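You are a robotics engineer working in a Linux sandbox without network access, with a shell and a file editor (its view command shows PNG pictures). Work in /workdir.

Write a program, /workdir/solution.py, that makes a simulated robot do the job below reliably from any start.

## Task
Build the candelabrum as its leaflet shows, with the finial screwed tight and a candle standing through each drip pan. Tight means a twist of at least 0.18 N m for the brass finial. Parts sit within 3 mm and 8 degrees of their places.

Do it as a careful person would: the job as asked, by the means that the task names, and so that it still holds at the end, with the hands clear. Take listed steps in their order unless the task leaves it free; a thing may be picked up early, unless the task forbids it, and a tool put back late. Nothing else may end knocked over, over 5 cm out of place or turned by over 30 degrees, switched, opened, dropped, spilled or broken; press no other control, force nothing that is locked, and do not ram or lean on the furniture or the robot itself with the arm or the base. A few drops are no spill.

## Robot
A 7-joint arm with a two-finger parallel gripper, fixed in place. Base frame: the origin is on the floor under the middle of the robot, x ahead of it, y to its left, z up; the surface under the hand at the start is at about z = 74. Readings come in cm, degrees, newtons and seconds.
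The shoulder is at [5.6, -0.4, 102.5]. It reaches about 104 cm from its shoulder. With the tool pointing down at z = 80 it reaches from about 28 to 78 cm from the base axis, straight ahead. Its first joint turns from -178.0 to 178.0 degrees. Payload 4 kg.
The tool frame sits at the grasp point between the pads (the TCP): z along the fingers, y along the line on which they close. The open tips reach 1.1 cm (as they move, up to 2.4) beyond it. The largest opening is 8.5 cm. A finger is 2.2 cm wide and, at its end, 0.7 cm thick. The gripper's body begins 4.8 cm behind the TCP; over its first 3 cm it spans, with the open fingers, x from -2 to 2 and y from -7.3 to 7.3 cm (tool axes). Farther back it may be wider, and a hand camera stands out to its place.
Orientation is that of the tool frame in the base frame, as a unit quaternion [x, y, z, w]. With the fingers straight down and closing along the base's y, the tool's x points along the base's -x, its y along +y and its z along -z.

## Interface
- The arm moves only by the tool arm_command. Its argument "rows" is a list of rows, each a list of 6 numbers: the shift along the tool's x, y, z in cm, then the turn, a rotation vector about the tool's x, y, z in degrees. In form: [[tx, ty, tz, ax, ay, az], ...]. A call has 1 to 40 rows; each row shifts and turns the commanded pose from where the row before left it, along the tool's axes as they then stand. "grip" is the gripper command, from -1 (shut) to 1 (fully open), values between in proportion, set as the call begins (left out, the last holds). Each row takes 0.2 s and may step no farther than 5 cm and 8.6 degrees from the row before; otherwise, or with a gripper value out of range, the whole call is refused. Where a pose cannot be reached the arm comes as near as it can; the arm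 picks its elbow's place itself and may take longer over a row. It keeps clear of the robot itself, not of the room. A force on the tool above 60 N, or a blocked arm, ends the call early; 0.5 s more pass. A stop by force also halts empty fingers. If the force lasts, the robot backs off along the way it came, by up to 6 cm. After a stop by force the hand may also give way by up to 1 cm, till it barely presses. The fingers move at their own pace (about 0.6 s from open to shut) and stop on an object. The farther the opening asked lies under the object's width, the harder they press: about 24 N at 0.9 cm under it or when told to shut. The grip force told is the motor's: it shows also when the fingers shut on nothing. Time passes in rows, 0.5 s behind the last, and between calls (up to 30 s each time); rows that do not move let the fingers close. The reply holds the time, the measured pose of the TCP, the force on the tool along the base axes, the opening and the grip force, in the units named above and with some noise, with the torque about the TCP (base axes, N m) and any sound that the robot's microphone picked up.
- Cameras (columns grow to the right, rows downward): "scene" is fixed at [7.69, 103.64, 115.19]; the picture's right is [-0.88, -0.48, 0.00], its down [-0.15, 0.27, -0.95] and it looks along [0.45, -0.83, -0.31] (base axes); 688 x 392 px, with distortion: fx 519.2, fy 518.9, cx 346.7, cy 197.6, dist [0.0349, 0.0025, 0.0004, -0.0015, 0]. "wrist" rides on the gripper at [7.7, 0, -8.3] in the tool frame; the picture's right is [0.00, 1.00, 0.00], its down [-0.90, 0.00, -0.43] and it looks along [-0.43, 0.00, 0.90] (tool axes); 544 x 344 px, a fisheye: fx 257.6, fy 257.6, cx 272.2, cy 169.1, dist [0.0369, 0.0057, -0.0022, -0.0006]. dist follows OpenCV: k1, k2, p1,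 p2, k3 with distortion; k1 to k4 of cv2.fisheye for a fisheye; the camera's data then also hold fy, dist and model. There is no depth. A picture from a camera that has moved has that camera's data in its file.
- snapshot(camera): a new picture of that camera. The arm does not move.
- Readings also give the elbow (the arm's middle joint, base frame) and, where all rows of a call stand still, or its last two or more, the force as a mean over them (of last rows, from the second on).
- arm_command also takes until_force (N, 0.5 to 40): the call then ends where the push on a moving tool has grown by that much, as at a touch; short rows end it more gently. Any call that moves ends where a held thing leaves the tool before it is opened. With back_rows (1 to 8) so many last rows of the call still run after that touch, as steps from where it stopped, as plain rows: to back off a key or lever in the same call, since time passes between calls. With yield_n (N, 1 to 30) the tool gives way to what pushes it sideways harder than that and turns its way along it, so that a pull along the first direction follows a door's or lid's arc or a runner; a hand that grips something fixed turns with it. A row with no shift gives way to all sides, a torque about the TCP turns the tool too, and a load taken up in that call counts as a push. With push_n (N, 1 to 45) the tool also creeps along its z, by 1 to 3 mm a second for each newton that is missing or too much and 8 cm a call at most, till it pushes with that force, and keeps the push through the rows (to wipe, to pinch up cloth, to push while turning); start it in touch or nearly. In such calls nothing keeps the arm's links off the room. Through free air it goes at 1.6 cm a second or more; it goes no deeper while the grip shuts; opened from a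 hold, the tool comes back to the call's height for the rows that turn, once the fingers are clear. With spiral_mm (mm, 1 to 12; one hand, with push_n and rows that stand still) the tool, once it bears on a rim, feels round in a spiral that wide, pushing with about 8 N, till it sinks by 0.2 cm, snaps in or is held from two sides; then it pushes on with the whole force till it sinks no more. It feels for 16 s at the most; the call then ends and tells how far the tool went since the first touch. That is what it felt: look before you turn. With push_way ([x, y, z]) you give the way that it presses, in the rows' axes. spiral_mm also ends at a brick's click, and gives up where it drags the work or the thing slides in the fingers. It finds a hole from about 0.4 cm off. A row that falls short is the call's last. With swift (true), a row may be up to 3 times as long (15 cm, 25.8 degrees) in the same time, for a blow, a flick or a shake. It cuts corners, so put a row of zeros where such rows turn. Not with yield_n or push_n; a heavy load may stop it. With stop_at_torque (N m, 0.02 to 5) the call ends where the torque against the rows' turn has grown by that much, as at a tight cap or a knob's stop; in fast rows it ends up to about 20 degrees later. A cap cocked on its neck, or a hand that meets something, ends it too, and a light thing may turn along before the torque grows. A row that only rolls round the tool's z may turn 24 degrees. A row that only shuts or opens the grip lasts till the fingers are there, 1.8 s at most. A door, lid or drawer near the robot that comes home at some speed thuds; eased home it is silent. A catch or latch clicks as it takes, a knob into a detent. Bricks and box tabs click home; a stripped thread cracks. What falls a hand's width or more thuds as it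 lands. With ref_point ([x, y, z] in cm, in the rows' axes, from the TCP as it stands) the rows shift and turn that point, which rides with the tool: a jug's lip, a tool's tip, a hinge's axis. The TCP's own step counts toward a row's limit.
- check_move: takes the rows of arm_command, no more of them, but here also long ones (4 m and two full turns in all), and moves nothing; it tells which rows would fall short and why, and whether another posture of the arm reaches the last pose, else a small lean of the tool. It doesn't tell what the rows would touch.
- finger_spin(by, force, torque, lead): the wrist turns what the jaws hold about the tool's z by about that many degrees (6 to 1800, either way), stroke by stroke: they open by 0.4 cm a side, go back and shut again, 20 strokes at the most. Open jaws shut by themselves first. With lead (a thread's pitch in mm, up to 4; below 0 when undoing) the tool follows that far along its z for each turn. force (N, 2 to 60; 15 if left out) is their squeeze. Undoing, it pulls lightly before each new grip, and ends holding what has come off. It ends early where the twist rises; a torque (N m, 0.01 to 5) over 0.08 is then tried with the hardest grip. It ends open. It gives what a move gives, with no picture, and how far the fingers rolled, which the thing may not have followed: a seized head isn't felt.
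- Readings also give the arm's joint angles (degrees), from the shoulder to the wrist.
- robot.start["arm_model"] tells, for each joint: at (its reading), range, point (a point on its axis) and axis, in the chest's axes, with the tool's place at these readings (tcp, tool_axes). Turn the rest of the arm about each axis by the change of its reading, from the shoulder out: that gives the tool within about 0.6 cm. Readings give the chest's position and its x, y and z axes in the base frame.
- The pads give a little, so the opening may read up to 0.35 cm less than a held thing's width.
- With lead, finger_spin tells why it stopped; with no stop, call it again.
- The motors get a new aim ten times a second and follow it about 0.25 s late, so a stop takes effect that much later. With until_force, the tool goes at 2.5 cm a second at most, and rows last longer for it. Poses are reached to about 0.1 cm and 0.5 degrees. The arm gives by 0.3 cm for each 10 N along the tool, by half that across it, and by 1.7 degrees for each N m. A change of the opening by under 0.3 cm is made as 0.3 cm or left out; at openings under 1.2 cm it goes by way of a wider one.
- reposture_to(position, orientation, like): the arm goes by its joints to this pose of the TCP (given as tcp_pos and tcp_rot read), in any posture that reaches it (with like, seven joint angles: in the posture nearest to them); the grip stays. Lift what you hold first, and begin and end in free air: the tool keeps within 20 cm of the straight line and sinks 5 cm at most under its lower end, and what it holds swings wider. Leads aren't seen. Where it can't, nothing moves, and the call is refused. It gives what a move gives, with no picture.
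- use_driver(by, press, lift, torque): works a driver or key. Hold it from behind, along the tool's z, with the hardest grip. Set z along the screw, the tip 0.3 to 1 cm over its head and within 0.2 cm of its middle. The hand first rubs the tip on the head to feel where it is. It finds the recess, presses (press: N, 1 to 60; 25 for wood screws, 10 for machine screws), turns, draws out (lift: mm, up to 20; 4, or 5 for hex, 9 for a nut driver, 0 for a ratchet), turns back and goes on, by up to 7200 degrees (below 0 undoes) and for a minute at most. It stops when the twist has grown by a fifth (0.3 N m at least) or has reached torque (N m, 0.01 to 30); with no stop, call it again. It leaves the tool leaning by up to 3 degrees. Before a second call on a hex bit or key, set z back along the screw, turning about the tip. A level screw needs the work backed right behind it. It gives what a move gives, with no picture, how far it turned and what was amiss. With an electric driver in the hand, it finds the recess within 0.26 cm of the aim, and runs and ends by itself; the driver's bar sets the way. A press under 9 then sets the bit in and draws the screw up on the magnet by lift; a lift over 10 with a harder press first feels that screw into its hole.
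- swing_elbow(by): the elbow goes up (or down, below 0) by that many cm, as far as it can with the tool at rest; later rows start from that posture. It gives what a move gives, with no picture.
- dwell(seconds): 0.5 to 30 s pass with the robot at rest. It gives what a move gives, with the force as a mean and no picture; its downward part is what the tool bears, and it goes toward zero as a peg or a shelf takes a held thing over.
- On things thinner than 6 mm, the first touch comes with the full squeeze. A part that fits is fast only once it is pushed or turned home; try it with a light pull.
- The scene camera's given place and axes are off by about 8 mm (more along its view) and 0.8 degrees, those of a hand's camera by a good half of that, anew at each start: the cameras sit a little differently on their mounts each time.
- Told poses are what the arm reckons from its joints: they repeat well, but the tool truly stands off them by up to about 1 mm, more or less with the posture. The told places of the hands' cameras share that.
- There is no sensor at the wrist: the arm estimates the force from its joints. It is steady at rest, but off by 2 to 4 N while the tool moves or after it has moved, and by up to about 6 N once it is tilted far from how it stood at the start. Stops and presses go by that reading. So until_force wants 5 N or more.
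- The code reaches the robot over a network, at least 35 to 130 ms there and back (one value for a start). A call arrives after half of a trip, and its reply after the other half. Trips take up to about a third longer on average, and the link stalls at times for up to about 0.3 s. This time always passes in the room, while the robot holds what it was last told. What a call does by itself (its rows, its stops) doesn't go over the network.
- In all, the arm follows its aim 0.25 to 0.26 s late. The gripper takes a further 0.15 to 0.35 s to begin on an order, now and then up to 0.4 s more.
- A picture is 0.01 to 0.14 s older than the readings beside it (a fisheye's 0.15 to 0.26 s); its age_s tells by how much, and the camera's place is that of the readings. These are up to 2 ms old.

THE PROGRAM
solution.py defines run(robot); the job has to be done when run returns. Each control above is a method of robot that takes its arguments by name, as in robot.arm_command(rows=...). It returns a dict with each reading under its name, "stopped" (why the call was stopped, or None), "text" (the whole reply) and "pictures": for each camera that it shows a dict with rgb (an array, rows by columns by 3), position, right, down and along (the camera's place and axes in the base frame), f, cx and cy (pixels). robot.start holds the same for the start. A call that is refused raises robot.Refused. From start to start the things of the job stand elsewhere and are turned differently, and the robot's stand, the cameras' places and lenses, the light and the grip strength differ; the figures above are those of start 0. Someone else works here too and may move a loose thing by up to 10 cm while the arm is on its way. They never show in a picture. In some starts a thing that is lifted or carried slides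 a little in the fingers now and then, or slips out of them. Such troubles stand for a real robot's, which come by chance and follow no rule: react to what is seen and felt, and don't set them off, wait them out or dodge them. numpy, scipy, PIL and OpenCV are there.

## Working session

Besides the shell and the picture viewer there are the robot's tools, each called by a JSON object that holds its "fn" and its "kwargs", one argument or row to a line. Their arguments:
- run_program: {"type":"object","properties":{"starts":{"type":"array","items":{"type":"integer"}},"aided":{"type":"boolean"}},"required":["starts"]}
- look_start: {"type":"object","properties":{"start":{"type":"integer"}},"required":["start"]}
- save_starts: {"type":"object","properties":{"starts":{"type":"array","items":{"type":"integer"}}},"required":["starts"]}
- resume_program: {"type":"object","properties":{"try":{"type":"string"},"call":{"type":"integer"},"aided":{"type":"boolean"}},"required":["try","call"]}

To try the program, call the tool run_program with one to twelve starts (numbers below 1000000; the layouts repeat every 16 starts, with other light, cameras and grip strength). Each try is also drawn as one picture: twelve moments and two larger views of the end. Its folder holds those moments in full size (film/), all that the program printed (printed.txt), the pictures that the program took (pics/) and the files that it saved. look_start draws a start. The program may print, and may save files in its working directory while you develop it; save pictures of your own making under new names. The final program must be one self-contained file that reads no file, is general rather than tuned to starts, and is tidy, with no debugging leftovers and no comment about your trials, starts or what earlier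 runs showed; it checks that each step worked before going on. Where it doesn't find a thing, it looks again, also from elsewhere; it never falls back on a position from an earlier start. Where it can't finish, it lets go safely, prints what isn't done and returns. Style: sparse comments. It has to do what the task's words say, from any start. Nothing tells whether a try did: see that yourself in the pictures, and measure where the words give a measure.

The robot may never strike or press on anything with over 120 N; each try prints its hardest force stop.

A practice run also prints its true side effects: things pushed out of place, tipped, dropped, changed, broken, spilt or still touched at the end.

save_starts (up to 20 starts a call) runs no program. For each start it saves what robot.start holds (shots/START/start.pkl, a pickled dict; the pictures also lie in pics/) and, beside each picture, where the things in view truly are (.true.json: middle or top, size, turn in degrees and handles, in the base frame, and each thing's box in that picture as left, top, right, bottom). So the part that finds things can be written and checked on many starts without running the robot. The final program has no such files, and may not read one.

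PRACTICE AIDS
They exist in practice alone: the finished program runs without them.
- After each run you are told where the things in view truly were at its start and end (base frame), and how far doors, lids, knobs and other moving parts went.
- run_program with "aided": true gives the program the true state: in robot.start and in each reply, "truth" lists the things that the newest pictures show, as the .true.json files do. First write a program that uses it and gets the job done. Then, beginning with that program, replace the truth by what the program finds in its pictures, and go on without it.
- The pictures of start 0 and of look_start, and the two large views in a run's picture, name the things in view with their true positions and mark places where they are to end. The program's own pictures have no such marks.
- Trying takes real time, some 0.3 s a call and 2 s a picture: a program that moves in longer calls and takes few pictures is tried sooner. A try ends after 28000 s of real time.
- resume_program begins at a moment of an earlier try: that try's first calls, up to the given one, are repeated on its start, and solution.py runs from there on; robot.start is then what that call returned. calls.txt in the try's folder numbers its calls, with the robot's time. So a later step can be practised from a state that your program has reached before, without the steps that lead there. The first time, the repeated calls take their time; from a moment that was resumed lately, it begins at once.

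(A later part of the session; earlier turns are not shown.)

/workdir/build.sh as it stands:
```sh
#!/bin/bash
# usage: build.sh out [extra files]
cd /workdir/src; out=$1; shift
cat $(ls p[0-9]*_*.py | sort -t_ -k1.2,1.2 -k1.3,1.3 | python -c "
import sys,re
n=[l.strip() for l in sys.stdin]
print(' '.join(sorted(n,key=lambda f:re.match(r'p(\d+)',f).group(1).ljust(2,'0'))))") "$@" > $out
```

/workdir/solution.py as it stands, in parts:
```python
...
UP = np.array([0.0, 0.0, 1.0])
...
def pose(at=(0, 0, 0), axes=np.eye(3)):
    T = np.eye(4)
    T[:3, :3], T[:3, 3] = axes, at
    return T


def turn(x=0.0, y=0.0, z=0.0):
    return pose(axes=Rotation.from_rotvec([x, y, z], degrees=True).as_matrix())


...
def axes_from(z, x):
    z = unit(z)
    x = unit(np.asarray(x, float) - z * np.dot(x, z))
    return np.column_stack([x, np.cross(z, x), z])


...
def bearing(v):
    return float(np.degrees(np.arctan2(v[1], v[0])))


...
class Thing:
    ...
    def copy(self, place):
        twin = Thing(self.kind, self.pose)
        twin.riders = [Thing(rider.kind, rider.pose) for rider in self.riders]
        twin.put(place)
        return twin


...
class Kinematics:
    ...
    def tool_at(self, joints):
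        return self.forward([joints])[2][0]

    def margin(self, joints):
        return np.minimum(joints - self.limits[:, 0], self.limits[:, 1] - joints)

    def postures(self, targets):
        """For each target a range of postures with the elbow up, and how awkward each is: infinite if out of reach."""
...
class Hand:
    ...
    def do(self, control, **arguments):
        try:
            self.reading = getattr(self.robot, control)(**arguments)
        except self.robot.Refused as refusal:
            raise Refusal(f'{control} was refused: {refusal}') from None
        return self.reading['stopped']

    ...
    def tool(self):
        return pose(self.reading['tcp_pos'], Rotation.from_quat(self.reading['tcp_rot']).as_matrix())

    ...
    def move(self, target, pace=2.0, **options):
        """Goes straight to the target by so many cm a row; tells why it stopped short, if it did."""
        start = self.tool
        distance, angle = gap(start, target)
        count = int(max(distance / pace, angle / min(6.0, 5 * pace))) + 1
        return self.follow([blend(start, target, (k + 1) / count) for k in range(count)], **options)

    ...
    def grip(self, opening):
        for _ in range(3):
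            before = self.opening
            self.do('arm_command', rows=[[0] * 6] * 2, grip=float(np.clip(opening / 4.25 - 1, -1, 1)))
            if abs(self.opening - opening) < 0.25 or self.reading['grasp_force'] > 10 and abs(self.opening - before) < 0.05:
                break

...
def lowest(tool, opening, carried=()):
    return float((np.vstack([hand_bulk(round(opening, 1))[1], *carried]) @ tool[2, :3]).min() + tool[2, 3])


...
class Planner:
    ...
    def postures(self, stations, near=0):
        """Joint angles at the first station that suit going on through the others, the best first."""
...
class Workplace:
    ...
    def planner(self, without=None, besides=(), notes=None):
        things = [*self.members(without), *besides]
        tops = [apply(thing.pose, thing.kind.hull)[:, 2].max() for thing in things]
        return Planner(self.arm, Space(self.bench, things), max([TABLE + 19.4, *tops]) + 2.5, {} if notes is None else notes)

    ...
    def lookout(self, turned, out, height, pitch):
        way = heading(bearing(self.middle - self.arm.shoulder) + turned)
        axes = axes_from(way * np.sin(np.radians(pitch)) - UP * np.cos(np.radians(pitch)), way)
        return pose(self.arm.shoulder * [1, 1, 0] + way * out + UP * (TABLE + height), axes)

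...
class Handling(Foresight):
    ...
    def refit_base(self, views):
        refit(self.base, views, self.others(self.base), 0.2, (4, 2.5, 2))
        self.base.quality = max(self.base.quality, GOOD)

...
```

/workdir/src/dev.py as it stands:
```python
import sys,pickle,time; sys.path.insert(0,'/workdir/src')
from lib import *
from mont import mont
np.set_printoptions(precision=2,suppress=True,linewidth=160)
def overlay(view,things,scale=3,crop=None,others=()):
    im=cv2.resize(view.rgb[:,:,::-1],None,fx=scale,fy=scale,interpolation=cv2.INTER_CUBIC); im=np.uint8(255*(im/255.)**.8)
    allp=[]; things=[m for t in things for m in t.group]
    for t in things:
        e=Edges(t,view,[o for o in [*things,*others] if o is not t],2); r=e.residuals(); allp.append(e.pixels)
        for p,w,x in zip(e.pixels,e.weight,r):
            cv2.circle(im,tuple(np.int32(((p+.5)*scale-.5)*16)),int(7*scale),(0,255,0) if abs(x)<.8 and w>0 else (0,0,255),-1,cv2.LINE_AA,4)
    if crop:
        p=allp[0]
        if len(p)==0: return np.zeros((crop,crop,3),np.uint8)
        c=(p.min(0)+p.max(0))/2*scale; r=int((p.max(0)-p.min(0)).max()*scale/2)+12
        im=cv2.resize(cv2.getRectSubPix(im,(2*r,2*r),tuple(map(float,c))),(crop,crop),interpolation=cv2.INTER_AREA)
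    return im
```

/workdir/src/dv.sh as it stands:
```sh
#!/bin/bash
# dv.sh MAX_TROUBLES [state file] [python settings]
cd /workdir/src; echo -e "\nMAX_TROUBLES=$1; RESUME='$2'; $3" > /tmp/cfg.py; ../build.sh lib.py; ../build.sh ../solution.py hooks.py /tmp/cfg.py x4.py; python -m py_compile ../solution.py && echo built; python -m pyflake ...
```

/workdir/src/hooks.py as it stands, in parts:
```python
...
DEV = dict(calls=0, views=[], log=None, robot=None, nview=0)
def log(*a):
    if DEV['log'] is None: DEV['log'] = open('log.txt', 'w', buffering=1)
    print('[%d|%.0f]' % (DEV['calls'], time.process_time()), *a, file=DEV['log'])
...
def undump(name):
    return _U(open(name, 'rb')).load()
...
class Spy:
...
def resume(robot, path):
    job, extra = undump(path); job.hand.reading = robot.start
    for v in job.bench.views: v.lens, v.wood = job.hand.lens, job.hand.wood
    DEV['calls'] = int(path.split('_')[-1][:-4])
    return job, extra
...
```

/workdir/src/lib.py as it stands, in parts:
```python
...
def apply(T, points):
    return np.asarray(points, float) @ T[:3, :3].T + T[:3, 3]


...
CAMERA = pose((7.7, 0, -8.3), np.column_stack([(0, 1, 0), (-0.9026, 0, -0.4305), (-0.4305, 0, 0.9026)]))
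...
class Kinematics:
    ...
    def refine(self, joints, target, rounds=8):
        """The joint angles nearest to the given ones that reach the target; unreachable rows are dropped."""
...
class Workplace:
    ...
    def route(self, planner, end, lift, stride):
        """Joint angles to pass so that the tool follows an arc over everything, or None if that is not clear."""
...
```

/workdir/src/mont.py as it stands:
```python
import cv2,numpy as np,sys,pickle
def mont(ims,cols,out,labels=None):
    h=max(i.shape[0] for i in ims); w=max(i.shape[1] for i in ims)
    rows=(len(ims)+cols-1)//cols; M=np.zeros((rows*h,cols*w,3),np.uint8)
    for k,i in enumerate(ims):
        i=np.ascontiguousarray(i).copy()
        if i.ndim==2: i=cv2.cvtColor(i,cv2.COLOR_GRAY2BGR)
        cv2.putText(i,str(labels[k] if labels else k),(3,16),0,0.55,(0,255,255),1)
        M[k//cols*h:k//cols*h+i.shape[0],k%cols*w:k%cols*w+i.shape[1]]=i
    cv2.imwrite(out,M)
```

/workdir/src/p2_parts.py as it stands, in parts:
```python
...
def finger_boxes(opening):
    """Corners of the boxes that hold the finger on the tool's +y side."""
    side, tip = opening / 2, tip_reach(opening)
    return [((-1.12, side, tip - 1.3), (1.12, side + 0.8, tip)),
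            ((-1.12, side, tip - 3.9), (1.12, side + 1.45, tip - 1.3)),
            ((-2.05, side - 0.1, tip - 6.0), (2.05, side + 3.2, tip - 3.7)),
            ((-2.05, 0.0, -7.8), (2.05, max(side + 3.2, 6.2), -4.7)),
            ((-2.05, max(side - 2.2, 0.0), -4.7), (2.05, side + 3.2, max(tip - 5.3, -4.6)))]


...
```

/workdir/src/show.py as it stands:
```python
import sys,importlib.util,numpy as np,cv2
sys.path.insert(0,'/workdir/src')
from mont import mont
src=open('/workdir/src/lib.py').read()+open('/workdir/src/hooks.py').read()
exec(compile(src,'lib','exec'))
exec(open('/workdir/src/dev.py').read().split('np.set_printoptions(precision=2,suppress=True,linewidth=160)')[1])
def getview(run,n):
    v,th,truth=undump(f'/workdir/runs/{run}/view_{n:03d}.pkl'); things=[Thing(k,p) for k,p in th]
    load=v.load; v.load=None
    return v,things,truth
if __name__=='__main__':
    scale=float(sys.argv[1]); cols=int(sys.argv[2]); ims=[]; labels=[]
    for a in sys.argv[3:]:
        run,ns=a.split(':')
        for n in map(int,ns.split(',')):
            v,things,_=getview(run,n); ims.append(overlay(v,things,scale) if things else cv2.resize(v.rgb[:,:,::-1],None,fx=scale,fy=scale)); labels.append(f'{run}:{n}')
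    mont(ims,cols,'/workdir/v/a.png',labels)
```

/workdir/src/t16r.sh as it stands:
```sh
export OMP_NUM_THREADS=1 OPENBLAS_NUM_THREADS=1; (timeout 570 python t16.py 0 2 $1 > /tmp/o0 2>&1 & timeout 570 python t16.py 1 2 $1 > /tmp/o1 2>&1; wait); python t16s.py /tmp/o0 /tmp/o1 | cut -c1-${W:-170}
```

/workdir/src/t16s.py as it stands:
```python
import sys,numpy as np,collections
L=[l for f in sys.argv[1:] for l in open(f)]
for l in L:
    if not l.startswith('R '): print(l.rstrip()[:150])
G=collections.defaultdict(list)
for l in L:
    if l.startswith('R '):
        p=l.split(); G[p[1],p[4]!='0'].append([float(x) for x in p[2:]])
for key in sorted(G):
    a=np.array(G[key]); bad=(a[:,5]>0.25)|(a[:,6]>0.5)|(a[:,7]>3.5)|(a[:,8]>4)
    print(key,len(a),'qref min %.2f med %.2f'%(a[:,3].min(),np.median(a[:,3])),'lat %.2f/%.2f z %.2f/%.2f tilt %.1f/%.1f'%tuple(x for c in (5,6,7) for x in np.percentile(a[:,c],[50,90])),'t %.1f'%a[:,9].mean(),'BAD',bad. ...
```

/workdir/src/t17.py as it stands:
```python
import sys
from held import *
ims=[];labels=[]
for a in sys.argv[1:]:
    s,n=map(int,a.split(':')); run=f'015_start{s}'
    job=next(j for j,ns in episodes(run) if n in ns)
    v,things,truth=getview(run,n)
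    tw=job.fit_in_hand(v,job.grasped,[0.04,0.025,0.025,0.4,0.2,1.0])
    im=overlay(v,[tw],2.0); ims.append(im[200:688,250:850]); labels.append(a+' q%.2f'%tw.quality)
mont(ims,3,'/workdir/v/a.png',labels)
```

View /workdir/v/a.png

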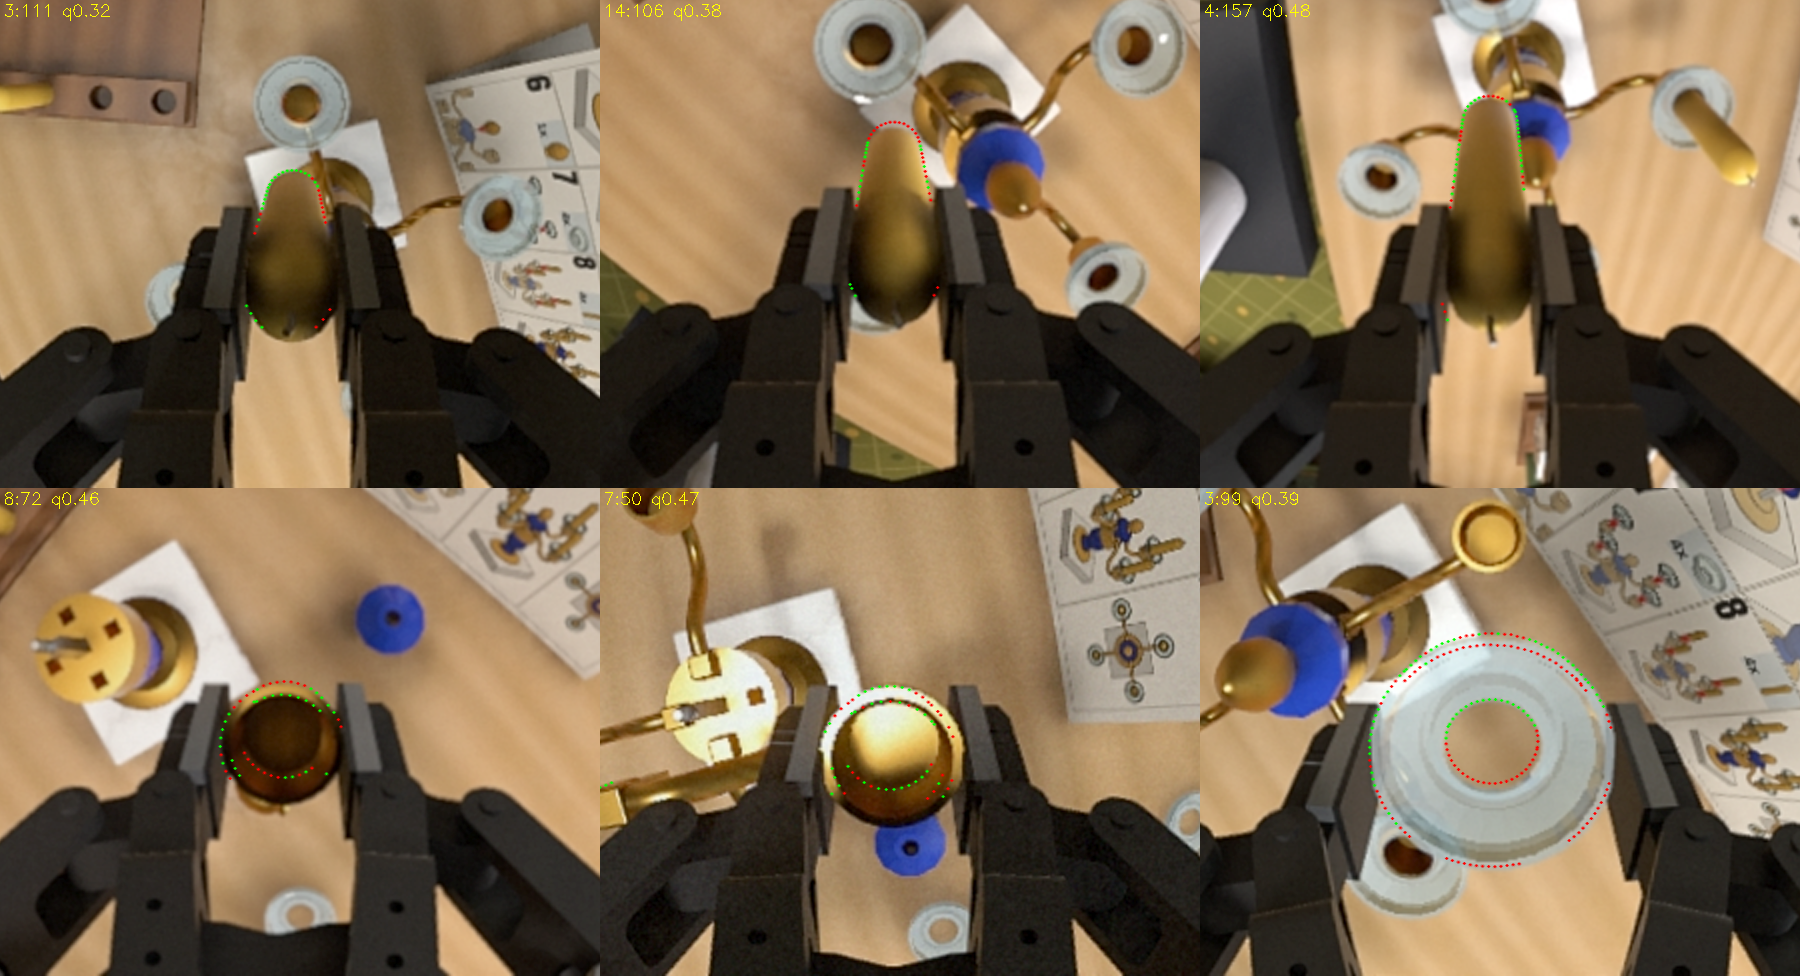

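```bash
cd /workdir/src; python - <<'E'
s=open('p2_parts.py').read()
s=s.replace("((-2.05, max(side - 2.2, 0.0), -4.7)","((-2.05, max(side - 2.2, min(side, 0.95)), -4.7)")
open('p2_parts.py','w').write(s)
E
./dv.sh 10 "" ""; python t17.py 3:111 4:157 8:72; W=150 bash t16r.sh /tmp/new1.py | grep -v "\*"
```

```text
built
REAL 1 46 arm q 0.81 [ 0.05 -0.05  0.04] tilt 1.1/1 yaw 92.5/93
REAL 3 45 arm q 0.72 [-0.08 -0.09 -0.05] tilt 2.5/3 yaw 83.7/84
REAL 4 157 candle q 0.51 [ 0.07 -0.17  0.07] tilt 4.4/4 yaw 30.5/-45
REAL 5 30 arm q 0.42 [-0.07 -0.09 -0.07] tilt 85.2/85 yaw -29.8/-26
REAL 7 50 arm q 0.50 [-0.07 -0.11 -0.65] tilt 0.3/1 yaw 44.6/45
REAL 1 38 arm q 0.78 [-0.02 -0.01  0.  ] tilt 1.6/2 yaw 178.0/178
REAL 4 139 drip pan q 0.56 [-0.06 -0.11 -0.11] tilt 4.5/2 yaw 60.5/-45
('arm', False) 27 qref min 0.50 med 0.74 lat 0.00/0.10 z 0.00/0.03 tilt 0.0/0.3 t 0.8 BAD 2 ['2:42', '8:78']
('arm', True) 54 qref min 0.50 med 0.74 lat 0.04/0.48 z 0.04/0.15 tilt 0.6/1.5 t 1.0 BAD 7 ['2:42', '5:49', '8:72', '8:78']
('candle', False) 15 qref min 0.38 med 0.61 lat 0.05/0.26 z 0.07/0.20 tilt 0.2/1.0 t 0.6 BAD 2 ['14:106', '3:111']
('candle', True) 30 qref min 0.38 med 0.61 lat 0.08/0.50 z 0.20/0.31 tilt 0.9/3.0 t 0.5 BAD 7 ['14:106', '14:124', '3:111', '4:163', '7:125']
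('crown', False) 6 qref min 0.49 med 0.55 lat 0.04/0.10 z 0.06/0.07 tilt 0.4/2.2 t 0.8 BAD 0 []
('crown', True) 12 qref min 0.49 med 0.55 lat 0.11/0.21 z 0.09/0.12 tilt 1.1/3.7 t 0.9 BAD 2 ['3:62']
('drip_pan', False) 16 qref min 0.37 med 0.59 lat 0.03/0.11 z 0.04/0.11 tilt 1.0/3.8 t 1.0 BAD 2 ['14:100', '3:99']
('drip_pan', True) 32 qref min 0.37 med 0.59 lat 0.05/0.14 z 0.07/0.15 tilt 1.5/5.0 t 1.0 BAD 8 ['14:100', '3:99', '4:133', '7:101', '7:26']
('finial', False) 12 qref min 0.58 med 0.69 lat 0.00/0.04 z 0.00/0.06 tilt 0.0/1.6 t 0.6 BAD 0 []
('finial', True) 24 qref min 0.58 med 0.69 lat 0.07/0.18 z 0.14/0.35 tilt 1.9/4.0 t 0.6 BAD 4 ['14:58', '14:64', '3:67', '7:67']
('hub', False) 8 qref min 0.74 med 0.81 lat 0.00/0.00 z 0.00/0.00 tilt 0.0/0.0 t 0.2 BAD 0 []
('hub', True) 16 qref min 0.74 med 0.81 lat 0.07/0.20 z 0.05/0.11 tilt 1.6/4.0 t 1.0 BAD 3 ['3:22', '4:21', '7:21']
('stem', False) 8 qref min 0.69 med 0.76 lat 0.00/0.09 z 0.00/0.07 tilt 0.0/0.8 t 0.8 BAD 0 []
('stem', True) 16 qref min 0.69 med 0.76 lat 0.08/0.11 z 0.04/0.12 tilt 0.6/1.2 t 0.9 BAD 0 []
```

View /workdir/v/a.png

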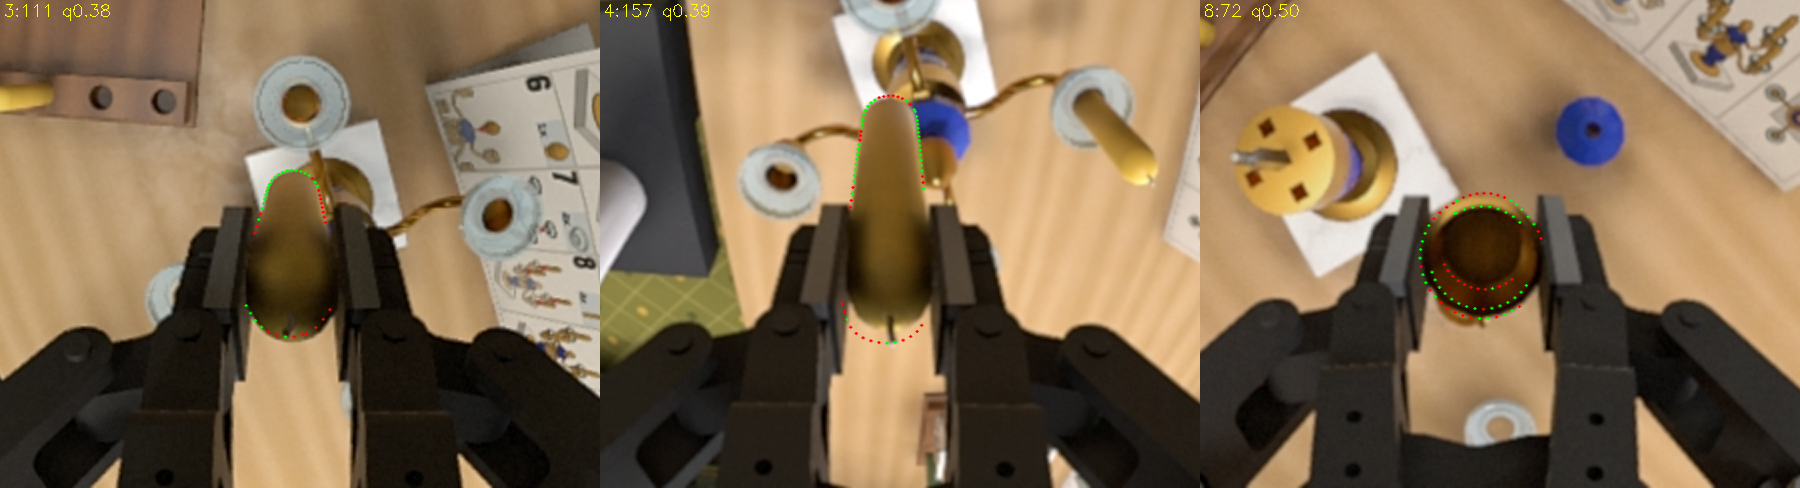

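```bash
cd /workdir/src; P="dict(gain=0.07,qprice=0.012,price=0.015)" W=150 bash t16r.sh /tmp/new1.py | grep -v "\*\|stem\|REAL.* arm" | sed 's/qref min [0-9.]* med [0-9.]*//';
```

```text
REAL 4 157 candle q 0.52 [ 0.07 -0.22 -0.  ] tilt 4.2/4 yaw 30.5/-45
REAL 4 139 drip pan q 0.56 [-0.1  -0.12 -0.15] tilt 5.2/2 yaw 60.4/-45
('arm', False) 27  lat 0.00/0.00 z 0.00/0.00 tilt 0.0/0.0 t 0.7 BAD 0 []
('arm', True) 54  lat 0.05/0.45 z 0.04/0.17 tilt 0.6/1.6 t 0.8 BAD 9 ['14:45', '2:42', '5:49', '8:72', '8:78']
('candle', False) 15  lat 0.00/0.24 z 0.00/0.02 tilt 0.0/1.1 t 0.5 BAD 2 ['14:106', '3:111']
('candle', True) 30  lat 0.08/0.58 z 0.20/0.33 tilt 0.9/2.9 t 0.5 BAD 8 ['14:124', '3:105', '3:111', '4:145', '4:163', '7:125']
('crown', False) 6  lat 0.00/0.05 z 0.00/0.04 tilt 0.0/1.5 t 0.8 BAD 0 []
('crown', True) 12  lat 0.10/0.22 z 0.08/0.15 tilt 1.0/3.8 t 0.8 BAD 2 ['3:62']
('drip_pan', False) 16  lat 0.00/0.12 z 0.00/0.11 tilt 0.0/3.3 t 0.8 BAD 2 ['3:93', '3:99']
('drip_pan', True) 32  lat 0.06/0.15 z 0.08/0.16 tilt 1.4/4.8 t 0.9 BAD 7 ['14:100', '14:83', '3:99', '7:26']
('finial', False) 12  lat 0.00/0.00 z 0.00/0.01 tilt 0.0/1.1 t 0.5 BAD 0 []
('finial', True) 24  lat 0.07/0.16 z 0.12/0.33 tilt 2.0/4.0 t 0.5 BAD 4 ['14:58', '14:64', '4:111', '7:67']
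('hub', False) 8  lat 0.00/0.00 z 0.00/0.00 tilt 0.0/0.0 t 0.2 BAD 0 []
('hub', True) 16  lat 0.07/0.21 z 0.08/0.11 tilt 1.4/4.2 t 0.9 BAD 3 ['3:22', '4:21', '7:21']
```

```bash
cd /workdir/src
cat > x5.py <<'E'

def run(robot):
    DEV['robot'] = spy = Spy(robot); hand = None
    try:
        job, _ = resume(spy, '/workdir/runs/015_start%d/state_%d.pkl' % ((5, 420) if START == 5 else (7, 455)))
        hand = job.hand
        (refusals if START == 5 else torques)(job, hand)
    except Exception:
        log(traceback.format_exc())
START = int(os.getcwd().split('start')[-1])
def refusals(job, hand):
    def attempt(tag, T, like):
        a = dict(position=T[:3, 3].tolist(), orientation=Rotation.from_matrix(T[:3, :3]).as_quat().tolist())
        if like is not None: a['like'] = list(map(float, like))
        try: hand.do('reposture_to', **a); log('X', tag, 'OK', hand.joints); return True
        except Refusal: log('X', tag, 'refused'); return False
    j0 = hand.joints; log('X joints', j0, hand.reading['elbow'], hand.tool)
    def back():
        if not attempt('back', job.arm.tool_at(j0), j0): raise Exception('no way back')
    for k in range(7):
        for d in (-15, 15):
            j = j0.copy(); j[k] += d
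            if job.arm.margin(j).min() > 1 and lowest(job.arm.tool_at(j), 2.8) > 90 and attempt('j%d %+d' % (k + 1, d), job.arm.tool_at(j), j): back()
    look = job.lookout(0, 40, 32, 15)
    jl = next(job.planner().postures([look], j0))
    for t in (0.2, 0.35, 0.5, 1.0):
        j = j0 + t * (jl - j0)
        if lowest(job.arm.tool_at(j), 2.8) > 88 and attempt('to look %.2f %s' % (t, j), job.arm.tool_at(j), j): back()
    if attempt('look free', look, None): back()
    hand.do('swing_elbow', by=6); log('X swung', hand.joints)
    attempt('look', look, jl)
    hand.move(pose(hand.tool[:3, 3] + 4 * UP, axes_from(-UP, hand.tool[:3, 0]))); log('X upright', hand.joints)
    attempt('look', look, jl)
def torques(job, hand):
    def mz():
        v = []
        for _ in range(4): hand.do('dwell', seconds=0.5); v.append(hand.reading['wrist_torque'][2])
        return np.mean(v)
    def sweep(tag, step, n, stop=9):
        out = []
        for k in range(n):
            hand.do('arm_command', rows=[[0, 0, 0, 0, 0, step]]); out.append(mz())
            if abs(out[-1]) > stop: break
        log('X', tag, np.array(out)); return len(out) * step
    def yaw():
        v = job.look(); job.refit_base([v]); log('X yaw %.2f' % bearing(job.base.pose[:3, 0]), job.base.pose[:3, 3])
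    job.held = None
    yaw(); sweep('free+', 2, 4); sweep('free-', -2, 4)
    for torque in (0, 0.28, 0.4, 0.55):
        for _ in range(2 * bool(torque)):
            log('X spin', torque, hand.do('finger_spin', by=180, force=15, torque=torque, lead=1.25), hand.reading['text'][-120:].replace('\n', '|'))
        yaw(); hand.grip(0)
        a = sweep('undo', -1.5, 14); hand.grip(4.2); yaw(); hand.move(hand.tool @ turn(z=-a))
    log('X spin', hand.do('finger_spin', by=180, force=15, torque=0.28, lead=1.25))
    hand.grip(0); sweep('on', 1.5, 20, 1.0); hand.grip(4.2); yaw()
E
../build.sh ../solution.py hooks.py x5.py; python -m pyflakes ../solution.py | head -5; sed -n '430,434p' ../runs/015_start7/calls.txt
```

```text
430 891.1 s finger_spin
431 892.2 s dwell
432 892.3 s snapshot
433 893.6 s arm_command
434 894.4 s arm_command
python3.13: No module named pyflakes
```

{"fn": "resume_program", "kwargs": {
  "try": "015_start5",
  "call": 421,
  "aided": true
}}

```text
start 5: the program ran to its end; ended at 746 s after 34 calls; force stops 0; side effects: gd finial is still touched; picture: runs/016_start5/film.png
truly, at the start (base frame, cm): marble base middle [65.4, -23.6, 83.7], turned 168.0 degrees; blue glass stem middle [34.7, -35.7, 77.3], turned 56.0 degrees; brass arm hub middle [28.4, -62.3, 75.6], turned -71.0 degrees; blue glass crown middle [49.6, -50.8, 76.0], turned 36.0 degrees; brass candle arm middle [43.6, 11.8, 75.1], turned -68.0 degrees; glass drip pan middle [69.9, -61.4, 75.0], turned 19.0 degrees; short yellow candle middle [49.8, -5.3, 80.7], turned -99.0 degrees; brass candle arm middle [53.4, -15.0, 75.1], turned 100.0 degrees; glass drip pan middle [53.7, -60.7, 75.0], turned 49.0 degrees; short yellow candle middle [55.7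, -6.3, 80.7], turned -99.0 degrees; brass candle arm middle [39.9, -5.8, 75.1], turned -56.0 degrees; glass drip pan middle [57.8, -38.8, 75.0], turned -113.0 degrees; short yellow candle middle [61.6, -7.3, 80.7], turned -99.0 degrees; brass candle arm middle [69.4, -0.6, 77.5], turned 53.0 degrees; glass drip pan middle [68.3, -37.3, 75.0], turned -44.0 degrees; short yellow candle middle [67.6, -8.2, 80.7], turned -99.0 degrees
truly, at the end (base frame, cm): marble base middle [65.4, -23.6, 83.7], turned 168.0 degrees; blue glass stem middle [65.4, -23.6, 81.7], turned 120.0 degrees; brass arm hub middle [65.5, -23.6, 86.6], turned -11.0 degrees; blue glass crown middle [65.4, -23.5, 90.2], turned 125.0 degrees; brass candle arm middle [59.0, -22.4, 88.7], turned 169.0 degrees; glass drip pan middle [69.9, -61.4, 75.0], turned 19.0 degrees; short yellow candle middle [49.8, -5.3, 80.7], turned -99.0 degrees; brass candle arm middle [66.7, -17.2, 88.7], turned 79.0 degrees; glass drip pan middle [53.7, -60.7, 75.0], turned 49.0 degrees; short yellow candle middle [55.7, -6.3, 80.7], turned -99.0 degrees; brass candle arm middle [64.2, -30.0, 88.7], turned -101.0 degrees; glass drip pan middle [57.8, -38.8, 75.0], turned -113.0 degrees; short yellow candle middle [61.6, -7.3, 80.7], turned -99.0 degrees; brass candle arm middle [71.9, -24.8, 88.7], turned -11.0 degrees; glass drip pan middle [68.3, -37.3, 75.0], turned -44.0 degrees; short yellow candle middle [67.6, -8.2, 80.7], turned -99.0 degrees
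```

{"fn": "resume_program", "kwargs": {
  "try": "015_start7",
  "call": 432,
  "aided": true
}}

```text
start 7: the program ran to its end; ended at 1507 s after 466 calls; force stops 0; side effects: none; picture: runs/017_start7/film.png
truly, at the start (base frame, cm): marble base middle [49.0, 42.5, 83.7], turned -135.0 degrees; blue glass stem middle [56.8, 27.8, 77.3], turned -132.0 degrees; brass arm hub middle [59.8, 9.8, 75.6], turned -14.0 degrees; blue glass crown middle [62.8, 38.0, 76.0], turned -46.0 degrees; brass candle arm middle [4.9, 58.9, 76.7], turned -63.0 degrees; glass drip pan middle [84.6, 27.3, 75.0], turned -175.0 degrees; short yellow candle middle [22.5, 54.4, 80.7], turned -31.0 degrees; brass candle arm middle [15.4, 65.7, 78.5], turned -31.0 degrees; glass drip pan middle [69.3, 32.1, 75.0], turned 34.0 degrees; short yellow candle middle [25.6, 59.5, 80.7], turned -31.0 degrees; brass candle arm middle [38.8, 52.1, 75.1], turned 108.0 degrees; glass drip pan middle [83.7, 48.9, 75.0], turned 169.0 degrees; short yellow candle middle [28.7, 64.7, 80.7], turned -31.0 degrees; brass candle arm middle [28.5, 41.2, 75.1], turned -6.0 degrees; glass drip pan middle [57.8, 52.1, 75.0], turned 160.0 degrees; short yellow candle middle [31.8, 69.8, 80.7], turned -31.0 degrees
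truly, at the end (base frame, cm): marble base middle [49.0, 42.5, 83.7], turned -135.0 degrees; blue glass stem middle [49.0, 42.4, 81.7], turned -136.0 degrees; brass arm hub middle [49.1, 42.5, 86.6], turned 45.0 degrees; blue glass crown middle [49.1, 42.4, 90.2], turned -24.0 degrees; brass candle arm middle [53.7, 37.9, 88.7], turned -45.0 degrees; glass drip pan middle [84.6, 27.3, 75.0], turned -175.0 degrees; short yellow candle middle [22.5, 54.4, 80.7], turned -31.0 degrees; brass candle arm middle [53.7, 47.1, 88.7], turned 45.0 degrees; glass drip pan middle [69.3, 32.1, 75.0], turned 34.0 degrees; short yellow candle middle [25.6, 59.6, 80.7], turned -31.0 degrees; brass candle arm middle [44.5, 37.8, 88.7], turned -135.0 degrees; glass drip pan middle [83.7, 48.9, 75.0], turned 169.0 degrees; short yellow candle middle [28.7, 64.7, 80.7], turned -31.0 degrees; brass candle arm middle [44.4, 47.1, 88.7], turned 135.0 degrees; glass drip pan middle [60.0, 6.1, 75.0], turned 69.0 degrees; short yellow candle middle [31.8, 69.8, 80.7], turned -31.0 degrees
```

```bash
cd /workdir/runs; grep " X \|Error\|Exception" 016_start5/log.txt | cut -c1-130 | sed -E 's/  +/ /g' ; grep " X \|Error\|crack" 017_start7/log.txt | sed -E 's/  +/ /g; s/mean force.*fingers rolled/rolled/' | cut -c1-200
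```

```text
[420|2] X joints [-72.4 18.6 -31.8 117.9 -98. -15.1 -88.3] [9.4, -12.71, 142.5] [[ -0.36 0.84 0.41 41.68]
[421|2] X j1 -15 OK [-85.2 18. -28.7 118.1 -98.3 -13.8 -88.3]
[422|2] X back OK [-73.1 18.7 -32.7 118. -96.9 -15.4 -89.4]
[423|2] X j1 +15 OK [-58.8 19. -34.1 118. -96.1 -16.4 -90.2]
[424|2] X back OK [-68.6 17.7 -26.9 118. -99.8 -13.3 -87.1]
[425|2] X j2 -15 OK [ -66.9 3.2 -25.8 117.8 -100.6 -14.4 -85.9]
[426|2] X back OK [-68.7 17.7 -26.8 118.2 -98.9 -13.2 -88.1]
[427|2] X j3 -15 OK [ -70.6 17.9 -44.2 117.8 -100.4 -13.8 -86.2]
[428|2] X back OK [-74.3 19.2 -34.6 117.7 -97.7 -16.3 -88.4]
[429|2] X j3 +15 OK [-70.4 18.2 -14.3 118.1 -99. -14. -87.6]
[430|2] X back OK [ -70.4 18.1 -29. 117.8 -101.1 -14. -85.4]
[431|2] X j4 -15 OK [ -70.4 18.2 -29.1 102.8 -100.2 -14.3 -86.8]
[432|2] X back OK [-68.5 17.8 -26.9 118.1 -99.4 -13.5 -87.8]
[433|2] X j5 -15 OK [ -71.3 18.3 -30.5 118. -113.7 -14.8 -87.6]
[434|2] X back OK [ -70.2 18.1 -29.1 117.7 -100.5 -14.4 -86.4]
[435|2] X j5 +15 OK [-69.9 18. -28.2 118.1 -81.7 -13.5 -89.8]
[436|2] X back OK [ -70.1 18. -28.5 117.9 -100.8 -13.5 -85.5]
[437|2] X j6 -15 OK [-68.4 17.7 -26.6 118.3 -98.5 -28.2 -88.5]
[438|2] X back OK [-69.9 18. -28.2 118.1 -98.5 -13.4 -88.1]
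[439|2] X j6 +15 OK [-72. 18.4 -31.4 118. -98.2 0.1 -88.2]
[440|2] X back OK [-69.6 17.9 -27.9 118.2 -98. -13.4 -88.6]
[441|2] X j7 -15 OK [ -70.1 18. -28.7 117.9 -99.9 -13.9 -101.5]
[442|2] X back OK [-71. 18.2 -29.6 117.9 -99. -13.9 -87.5]
[443|2] X j7 +15 OK [-71.7 18.4 -30.6 118.1 -97.9 -14.3 -73.3]
[444|2] X back OK [ -70.4 18.1 -28.9 117.8 -101. -13.7 -85.3]
[445|2] X to look 0.20 [-65.36 15.36 -25.44 115.03 -78.4 -0.27 -70.64] OK [-66. 15.4 -26. 115.1 -79.5 -0.3 -69.6]
[446|2] X back OK [-69.6 18. -28.2 117.9 -99.8 -13.8 -86.9]
[446|2] X to look 0.35 [-60.09 12.93 -20.67 112.88 -63.7 10.85 -57.4 ] refused
[446|2] X to look 0.50 [-54.81 10.5 -15.9 110.73 -49. 21.97 -44.15] refused
[446|2] X to look 1.00 [-37.22 2.39 -0. 103.56 0. 59.04 -0. ] refused
[446|2] X look free refused
[447|2] X swung [-69.6 17.9 -28.1 117.9 -99.8 -13.8 -86.9]
[447|2] X look refused
[448|2] X upright [ -73.1 43.4 -54.1 61.3 -146.4 -89.7 -32.2]
[448|2] X look refused
[457|3] X yaw 45.16 [49.01 42.45 73.97]
[477|3] X free+ [-0.1 -0.05 -0.06 0.1 ]
[497|3] X free- [ 0. -0.03 0.02 -0.14]
[499|4] X yaw 45.28 [49.01 42.45 73.98]
[571|4] X undo [-0.15 -0.21 -0.17 -0.2 -0.21 -0.1 -0.08 -0.19 -0.18 -0.1 -0.13 -0.03 -0.07 -0.07]
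[574|5] X yaw 45.00 [49.05 42.48 73.96]
[576|5] X spin 0.28 the twist at the wrist rose to the torque asked for 1.0, 0.0], [0.0, 0.0, 1.0]]|fingers rolled: 32.0|strokes: 2|stopped: the twist at the wrist rose to the torque asked for
[577|5] X spin 0.28 the twist at the wrist rose to the torque asked for 1.0, 0.0], [0.0, 0.0, 1.0]]|fingers rolled: 1.0|strokes: 2|stopped: the twist at the wrist rose to the torque asked for
[579|5] X yaw 45.05 [49.03 42.45 73.97]
[651|6] X undo [-0.08 -0.12 -0.08 -0.09 -0.06 -0.14 -0.11 -0.2 -0.12 -0.2 -0.12 -0.12 -0.15 -0.13]
[654|6] X yaw 45.05 [49.07 42.48 73.96]
[656|6] X spin 0.4 the twist at the wrist rose to the torque asked for 1.0, 0.0], [0.0, 0.0, 1.0]]|fingers rolled: 62.0|strokes: 2|stopped: the twist at the wrist rose to the torque asked for
[657|6] X spin 0.4 the twist at the wrist rose to the torque asked for 1.0, 0.0], [0.0, 0.0, 1.0]]|fingers rolled: 61.0|strokes: 2|stopped: the twist at the wrist rose to the torque asked for
[659|7] X yaw 45.05 [49.01 42.45 73.96]
[731|7] X undo [-0.06 -0.11 -0.14 -0.07 -0.14 -0.18 -0.18 -0.18 -0.27 -0.2 -0.14 -0.05 -0.03 0.03]
[734|7] X yaw 45.37 [49.03 42.47 73.97]
[736|8] X spin 0.55 None : [0.01, -0.01, 102.49]|chest axes: [[1.0, 0.0, 0.0], [0.0, 1.0, 0.0], [0.0, 0.0, 1.0]]|fingers rolled: 180.0|strokes: 5
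[737|8] X spin 0.55 the twist at the wrist rose to the torque asked for .0, 0.0], [0.0, 0.0, 1.0]]|fingers rolled: 179.0|strokes: 4|stopped: the twist at the wrist rose to the torque asked for
[739|8] X yaw 45.02 [49.07 42.46 73.96]
[811|8] X undo [ 0.13 0.13 0.09 -0.01 0.06 0.12 0.02 -0.04 -0.2 -0.23 -0.18 -0.24 -0.35 -0.28]
[814|9] X yaw 45.09 [49.1 42.45 73.97]
[816|9] X spin the twist at the wrist rose to the torque asked for
[918|9] X on [-0.03 -0.07 -0.06 -0.09 -0.1 -0.09 -0.12 -0.12 -0.01 -0.03 -0.02 -0.01 0.1 0.2 0.18 0.1 0.07 0.08 -0.04 -0.04]
[921|10] X yaw 45.03 [49.05 42.47 73.95]
```

```bash
cd /workdir/src; cat > /tmp/b5.py <<'E'
import sys; sys.path.insert(0,'/workdir/src')
from show import *
job,extra=undump('/workdir/runs/015_start5/state_420.pkl'); arm=job.arm
j0=np.array([-72.4,18.6,-31.8,117.9,-98.,-15.1,-88.3]); jl=np.array([-37.22,2.39,0,103.56,0,59.04,0])
for t in (0,.1,.2,.35,.5,.75,1):
    T=arm.tool_at(j0+t*(jl-j0)); print(t,T[:3,3],T[:3,2],'cam',apply(T,CAMERA[:3,3]))
job.hand.reading['joint angles']=j0; T=arm.tool_at(j0); job.hand.reading['tcp_pos']=T[:3,3]; job.hand.reading['tcp_rot']=Rotation.from_matrix(T[:3,:3]).as_quat()
pl=job.planner(); goal,near=extra if extra else (None,None)
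look=job.lookout(-26,40,32,15)
for p in itertools.islice(pl.postures([look],j0),2):
    for end in arm.refine([p],look):
        w=next(filter(None,(job.route(pl,end,*s) for s in ((0,80),(2,50),(6,35)))))
        print(np.array(w),[arm.tool_at(j)[:3,3] for j in w])
E
python /tmp/b5.py; grep -c "repost {}" ../runs/015_start*/log.txt | tr '\n' ' '; cat ../runs/01[0-5]*/log.txt | grep "repost {}" | sed -E 's/.*\[([^]]*)\] *$/\1/' | awk '{if ($6<0) n++; if (p*$6<0) c++; p=$6} END {print "neg j6",n,"crossings",c, "of", NR}'
```

```text
0 [ 41.7  -41.7   98.58] [ 0.41 -0.55 -0.73] cam [ 35.52 -32.25  99.38]
0.1 [ 46.28 -40.49 101.73] [ 0.53 -0.52 -0.67] cam [ 37.46 -33.4  101.56]
0.2 [ 50.02 -38.05 104.27] [ 0.63 -0.46 -0.62] cam [ 39.42 -34.08 103.91]
0.35 [ 53.48 -33.03 106.57] [ 0.72 -0.32 -0.62] cam [ 42.24 -34.09 107.45]
0.5 [ 53.99 -27.88 107.08] [ 0.72 -0.18 -0.67] cam [ 44.52 -32.95 110.64]
0.75 [ 48.67 -22.76 105.75] [ 0.54 -0.06 -0.84] cam [ 45.7  -29.64 114.23]
1 [ 37.93 -24.08 106.  ] [ 0.21 -0.16 -0.97] cam [ 42.14 -27.28 116.01]
[[-82.96   5.07 -15.85 122.29 -49.04  21.98 -44.01]
 [-63.36   2.4    0.11 103.55  -0.08  59.06   0.28]] [array([ 32.3 , -39.49, 102.29]), array([ 24.02, -35.71, 106.  ])]
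[[-120.89   12.85  -54.79  119.73  -40.13   23.01  -52.56]
 [-128.89   13.17  -77.79  102.01   17.74   61.11  -16.82]] [array([ 32.31, -39.49, 102.29]), array([ 24.02, -35.71, 106.  ])]
../runs/015_start1/log.txt:81 ../runs/015_start14/log.txt:322 ../runs/015_start2/log.txt:79 ../runs/015_start3/log.txt:98 ../runs/015_start4/log.txt:142 ../runs/015_start5/log.txt:78 ../runs/015_start7/log.txt:83 ../runs/015_start8/log.txt:128 neg j6 25 crossings 25 of 1413
```

```bash
cd /workdir/runs; cat 01[0-5]*/log.txt | grep "repost {}" | sed -E 's/.* t([0-9]+) .* g ([0-9.]+) .*\[([^]]*)\] *$/\3 \1 \2/' | awk '{if (p*$6<0) printf "%d %d %d %d | %d %d %d -> %d %d %d  dt %d g %d\n", $1,$2,$3,$4,q5,p,q7,$5,$6,$7,$8-t,$9; p=$6; q5=$5; q7=$7; t=$8}' | sort -u | head -24
```

```text
-1 18 2 123 | -15 14 -33 -> -58 -17 43  dt 5 g 0
-11 18 -11 131 | 41 7 -120 -> 85 -47 -85  dt 3 g 21
-15 28 0 88 | 59 -15 -1 -> 31 9 31  dt 2 g 0
-2 15 0 117 | 73 -59 -26 -> 42 7 -6  dt 25 g 0
-2 18 2 123 | -14 14 -34 -> -53 -17 39  dt 4 g 0
-3 14 -8 115 | 97 -33 -65 -> 48 16 6  dt 39 g 0
-38 11 -33 96 | 97 -34 -64 -> 12 69 73  dt -101 g 0
-5 15 -4 107 | -41 -26 26 -> -4 33 8  dt 28 g 0
-76 18 -42 121 | -67 7 -32 -> -96 -25 -94  dt 4 g 0
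-8 16 -2 118 | 29 57 9 -> 45 -1 -3  dt 3 g 30
101 2 44 126 | -36 13 -52 -> -35 -6 -21  dt 2 g 33
13 23 32 118 | 46 44 -126 -> 62 -20 -61  dt 19 g 0
13 60 1 32 | 66 13 -55 -> 121 -64 -68  dt 6 g 0
15 24 34 118 | 46 44 -126 -> 63 -21 -63  dt 18 g 0
17 16 -5 112 | 85 -40 5 -> 44 20 54  dt 4 g 0
29 19 14 105 | -46 -26 13 -> -25 25 6  dt 23 g 0
31 10 -3 128 | -58 64 120 -> -75 -15 71  dt 30 g 0
34 16 13 117 | -43 7 -42 -> -38 -4 -29  dt 2 g 33
53 17 -17 114 | -59 -44 44 -> -29 11 -10  dt 28 g 0
57 -5 -3 124 | -80 -23 -2 -> -40 22 -1  dt 3 g 0
7 22 4 121 | -32 33 -14 -> -41 -26 26  dt 5 g 44
7 9 -10 92 | -96 -25 -94 -> 3 72 70  dt -681 g 0
82 -11 -4 137 | -23 14 -54 -> -80 -23 -2  dt 3 g 0
9 13 17 113 | -53 -17 39 -> -44 14 15  dt 20 g 21
```

```bash
cd /workdir/src; python - <<'E'
s=open('x5.py').read()
a=s.index("    for k in range(7):"); b=s.index("def torques")
s=s[:a]+'''    look = job.lookout(0, 40, 32, 15)
    jl = next(job.planner().postures([look], j0))
    for k, d in ((6, 45), (4, 45), (0, -30), (5, 30), (5, 24), (5, -30)):
        j = j0.copy(); j[k] += d
        if lowest(job.arm.tool_at(j), 2.8) > 86 and attempt('j%d %+d' % (k + 1, d), job.arm.tool_at(j), j): back()
    for t in np.arange(0.1, 1.01, 0.1):
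        j = j0 + t * (jl - j0)
        attempt('to look %.2f %s' % (t, j), job.arm.tool_at(j), j)
    for t in (0.5, 0):
        j = j0 + t * (jl - j0)
        attempt('return %.2f %s' % (t, j), job.arm.tool_at(j), j)
    for t in (0.35, 0.3, 0.25):
        j = j0 + t * (jl - j0)
        if attempt('again %.2f %s' % (t, j), job.arm.tool_at(j), j): break
'''+s[b:]
open('x5.py','w').write(s)
E
../build.sh ../solution.py hooks.py x5.py; python -m py_compile ../solution.py
```

```text
(no output)
```

{"fn": "resume_program", "kwargs": {
  "try": "015_start5",
  "call": 421,
  "aided": true
}}

```text
start 5: the program ran to its end; ended at 750 s after 25 calls; force stops 0; side effects: gd finial is still touched; picture: runs/018_start5/film.png
truly, at the start (base frame, cm): marble base middle [65.4, -23.6, 83.7], turned 168.0 degrees; blue glass stem middle [34.7, -35.7, 77.3], turned 56.0 degrees; brass arm hub middle [28.4, -62.3, 75.6], turned -71.0 degrees; blue glass crown middle [49.6, -50.8, 76.0], turned 36.0 degrees; brass candle arm middle [43.6, 11.8, 75.1], turned -68.0 degrees; glass drip pan middle [69.9, -61.4, 75.0], turned 19.0 degrees; short yellow candle middle [49.8, -5.3, 80.7], turned -99.0 degrees; brass candle arm middle [53.4, -15.0, 75.1], turned 100.0 degrees; glass drip pan middle [53.7, -60.7, 75.0], turned 49.0 degrees; short yellow candle middle [55.7, -6.3, 80.7], turned -99.0 degrees; brass candle arm middle [39.9, -5.8, 75.1], turned -56.0 degrees; glass drip pan middle [57.8, -38.8, 75.0], turned -113.0 degrees; short yellow candle middle [61.6, -7.3, 80.7], turned -99.0 degrees; brass candle arm middle [69.4, -0.6, 77.5], turned 53.0 degrees; glass drip pan middle [68.3, -37.3, 75.0], turned -44.0 degrees; short yellow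 candle middle [67.6, -8.2, 80.7], turned -99.0 degrees
truly, at the end (base frame, cm): marble base middle [65.4, -23.6, 83.7], turned 168.0 degrees; blue glass stem middle [65.4, -23.6, 81.7], turned 120.0 degrees; brass arm hub middle [65.5, -23.6, 86.6], turned -11.0 degrees; blue glass crown middle [65.4, -23.5, 90.2], turned 125.0 degrees; brass candle arm middle [59.0, -22.4, 88.7], turned 169.0 degrees; glass drip pan middle [69.9, -61.4, 75.0], turned 19.0 degrees; short yellow candle middle [49.8, -5.3, 80.7], turned -99.0 degrees; brass candle arm middle [66.7, -17.2, 88.7], turned 79.0 degrees; glass drip pan middle [53.7, -60.7, 75.0], turned 49.0 degrees; short yellow candle middle [55.7, -6.3, 80.7], turned -99.0 degrees; brass candle arm middle [64.2, -30.0, 88.7], turned -101.0 degrees; glass drip pan middle [57.8, -38.8, 75.0], turned -113.0 degrees; short yellow candle middle [61.6, -7.3, 80.7], turned -99.0 degrees; brass candle arm middle [71.9, -24.8, 88.7], turned -11.0 degrees; glass drip pan middle [68.3, -37.3, 75.0], turned -44.0 degrees; short yellow candle middle [67.6, -8.2, 80.7], turned -99.0 degrees
```

```bash
cd /workdir/runs; grep " X \|Error\|Exception" 018_start5/log.txt | cut -c1-130 | sed -E 's/  +/ /g; s/^[^X]*X//' | tail -n +2
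```

```text
 j7 +45 OK [-72.5 18.6 -32. 118.1 -96.7 -15.2 -44.7]
 back OK [-68.6 17.7 -26.8 118.3 -98.2 -13.1 -88.4]
 j5 +45 OK [-72.2 18.6 -31.6 118.1 -51.7 -15.4 -90. ]
 back OK [-70.8 18.1 -29.3 118. -99.5 -13.8 -86.8]
 j1 -30 OK [ -99.6 17.9 -27.8 117.9 -100.4 -13.2 -86.2]
 back OK [-71.6 18.4 -30.6 117.9 -99.1 -14.5 -87.3]
 j6 +30 OK [-70.5 18. -29.5 118. -97.5 15.5 -89.2]
 back OK [-69.9 18.1 -28.6 117.9 -99.2 -13.9 -87.7]
 j6 +24 OK [-70.7 18.2 -29.4 118.1 -99. 10. -87.5]
 back OK [-68.8 17.7 -26.9 118.3 -98.6 -13. -88.3]
 j6 -30 OK [-68.6 17.7 -26.9 117.9 -99.3 -43.4 -87.4]
 back OK [-71.1 18.4 -30.4 117.8 -98.8 -15. -87.8]
 to look 0.10 [-68.88 16.98 -28.62 116.47 -88.2 -7.69 -79.47] OK [-67.7 16.6 -26.7 116.5 -88.3 -6.5 -79.6]
 to look 0.20 [-65.36 15.36 -25.44 115.03 -78.4 -0.27 -70.64] OK [-66.5 15.4 -26.9 115.1 -80.4 -0.9 -68.3]
 to look 0.30 [-61.85 13.74 -22.26 113.6 -68.6 7.14 -61.81] OK [-62. 13.8 -22.2 113.4 -67.8 7.7 -62.6]
 to look 0.40 [-58.33 12.12 -19.08 112.16 -58.8 14.56 -52.98] OK [-56.9 11.9 -17.3 112. -58.4 15.2 -53.3]
 to look 0.50 [-54.81 10.5 -15.9 110.73 -49. 21.97 -44.15] OK [-56.3 10.7 -17.4 110.7 -48.8 21.9 -44.3]
 to look 0.60 [-51.29 8.88 -12.72 109.3 -39.2 29.39 -35.32] OK [-55. 9.2 -16.9 109. -37.5 29.1 -36.5]
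 to look 0.70 [-47.78 7.26 -9.54 107.86 -29.4 36.8 -26.49] OK [-49.5 7.3 -11.7 107.6 -28.3 36.8 -27.5]
 to look 0.80 [-44.26 5.64 -6.36 106.43 -19.6 44.22 -17.66] OK [-49.2 5.8 -11.7 106.4 -19. 43.9 -17.9]
 to look 0.90 [-40.74 4.01 -3.18 104.99 -9.8 51.63 -8.83] OK [-48.4 4.4 -11.4 104.5 -8.7 51.8 -9.7]
 to look 1.00 [-37.22 2.39 -0. 103.56 0. 59.04 -0. ] OK [-47.9 3. -11.1 102.9 0.7 59.4 -0.6]
 return 0.50 [-54.81 10.5 -15.9 110.73 -49. 21.97 -44.15] OK [-52.1 10.2 -12.6 110.8 -50.3 22.8 -43.1]
 return 0.00 [-72.4 18.6 -31.8 117.9 -98. -15.1 -88.3] refused
 again 0.35 [-60.09 12.93 -20.67 112.88 -63.7 10.85 -57.4 ] OK [-56.5 12.5 -16.4 113. -65.5 11.7 -56.2]
```

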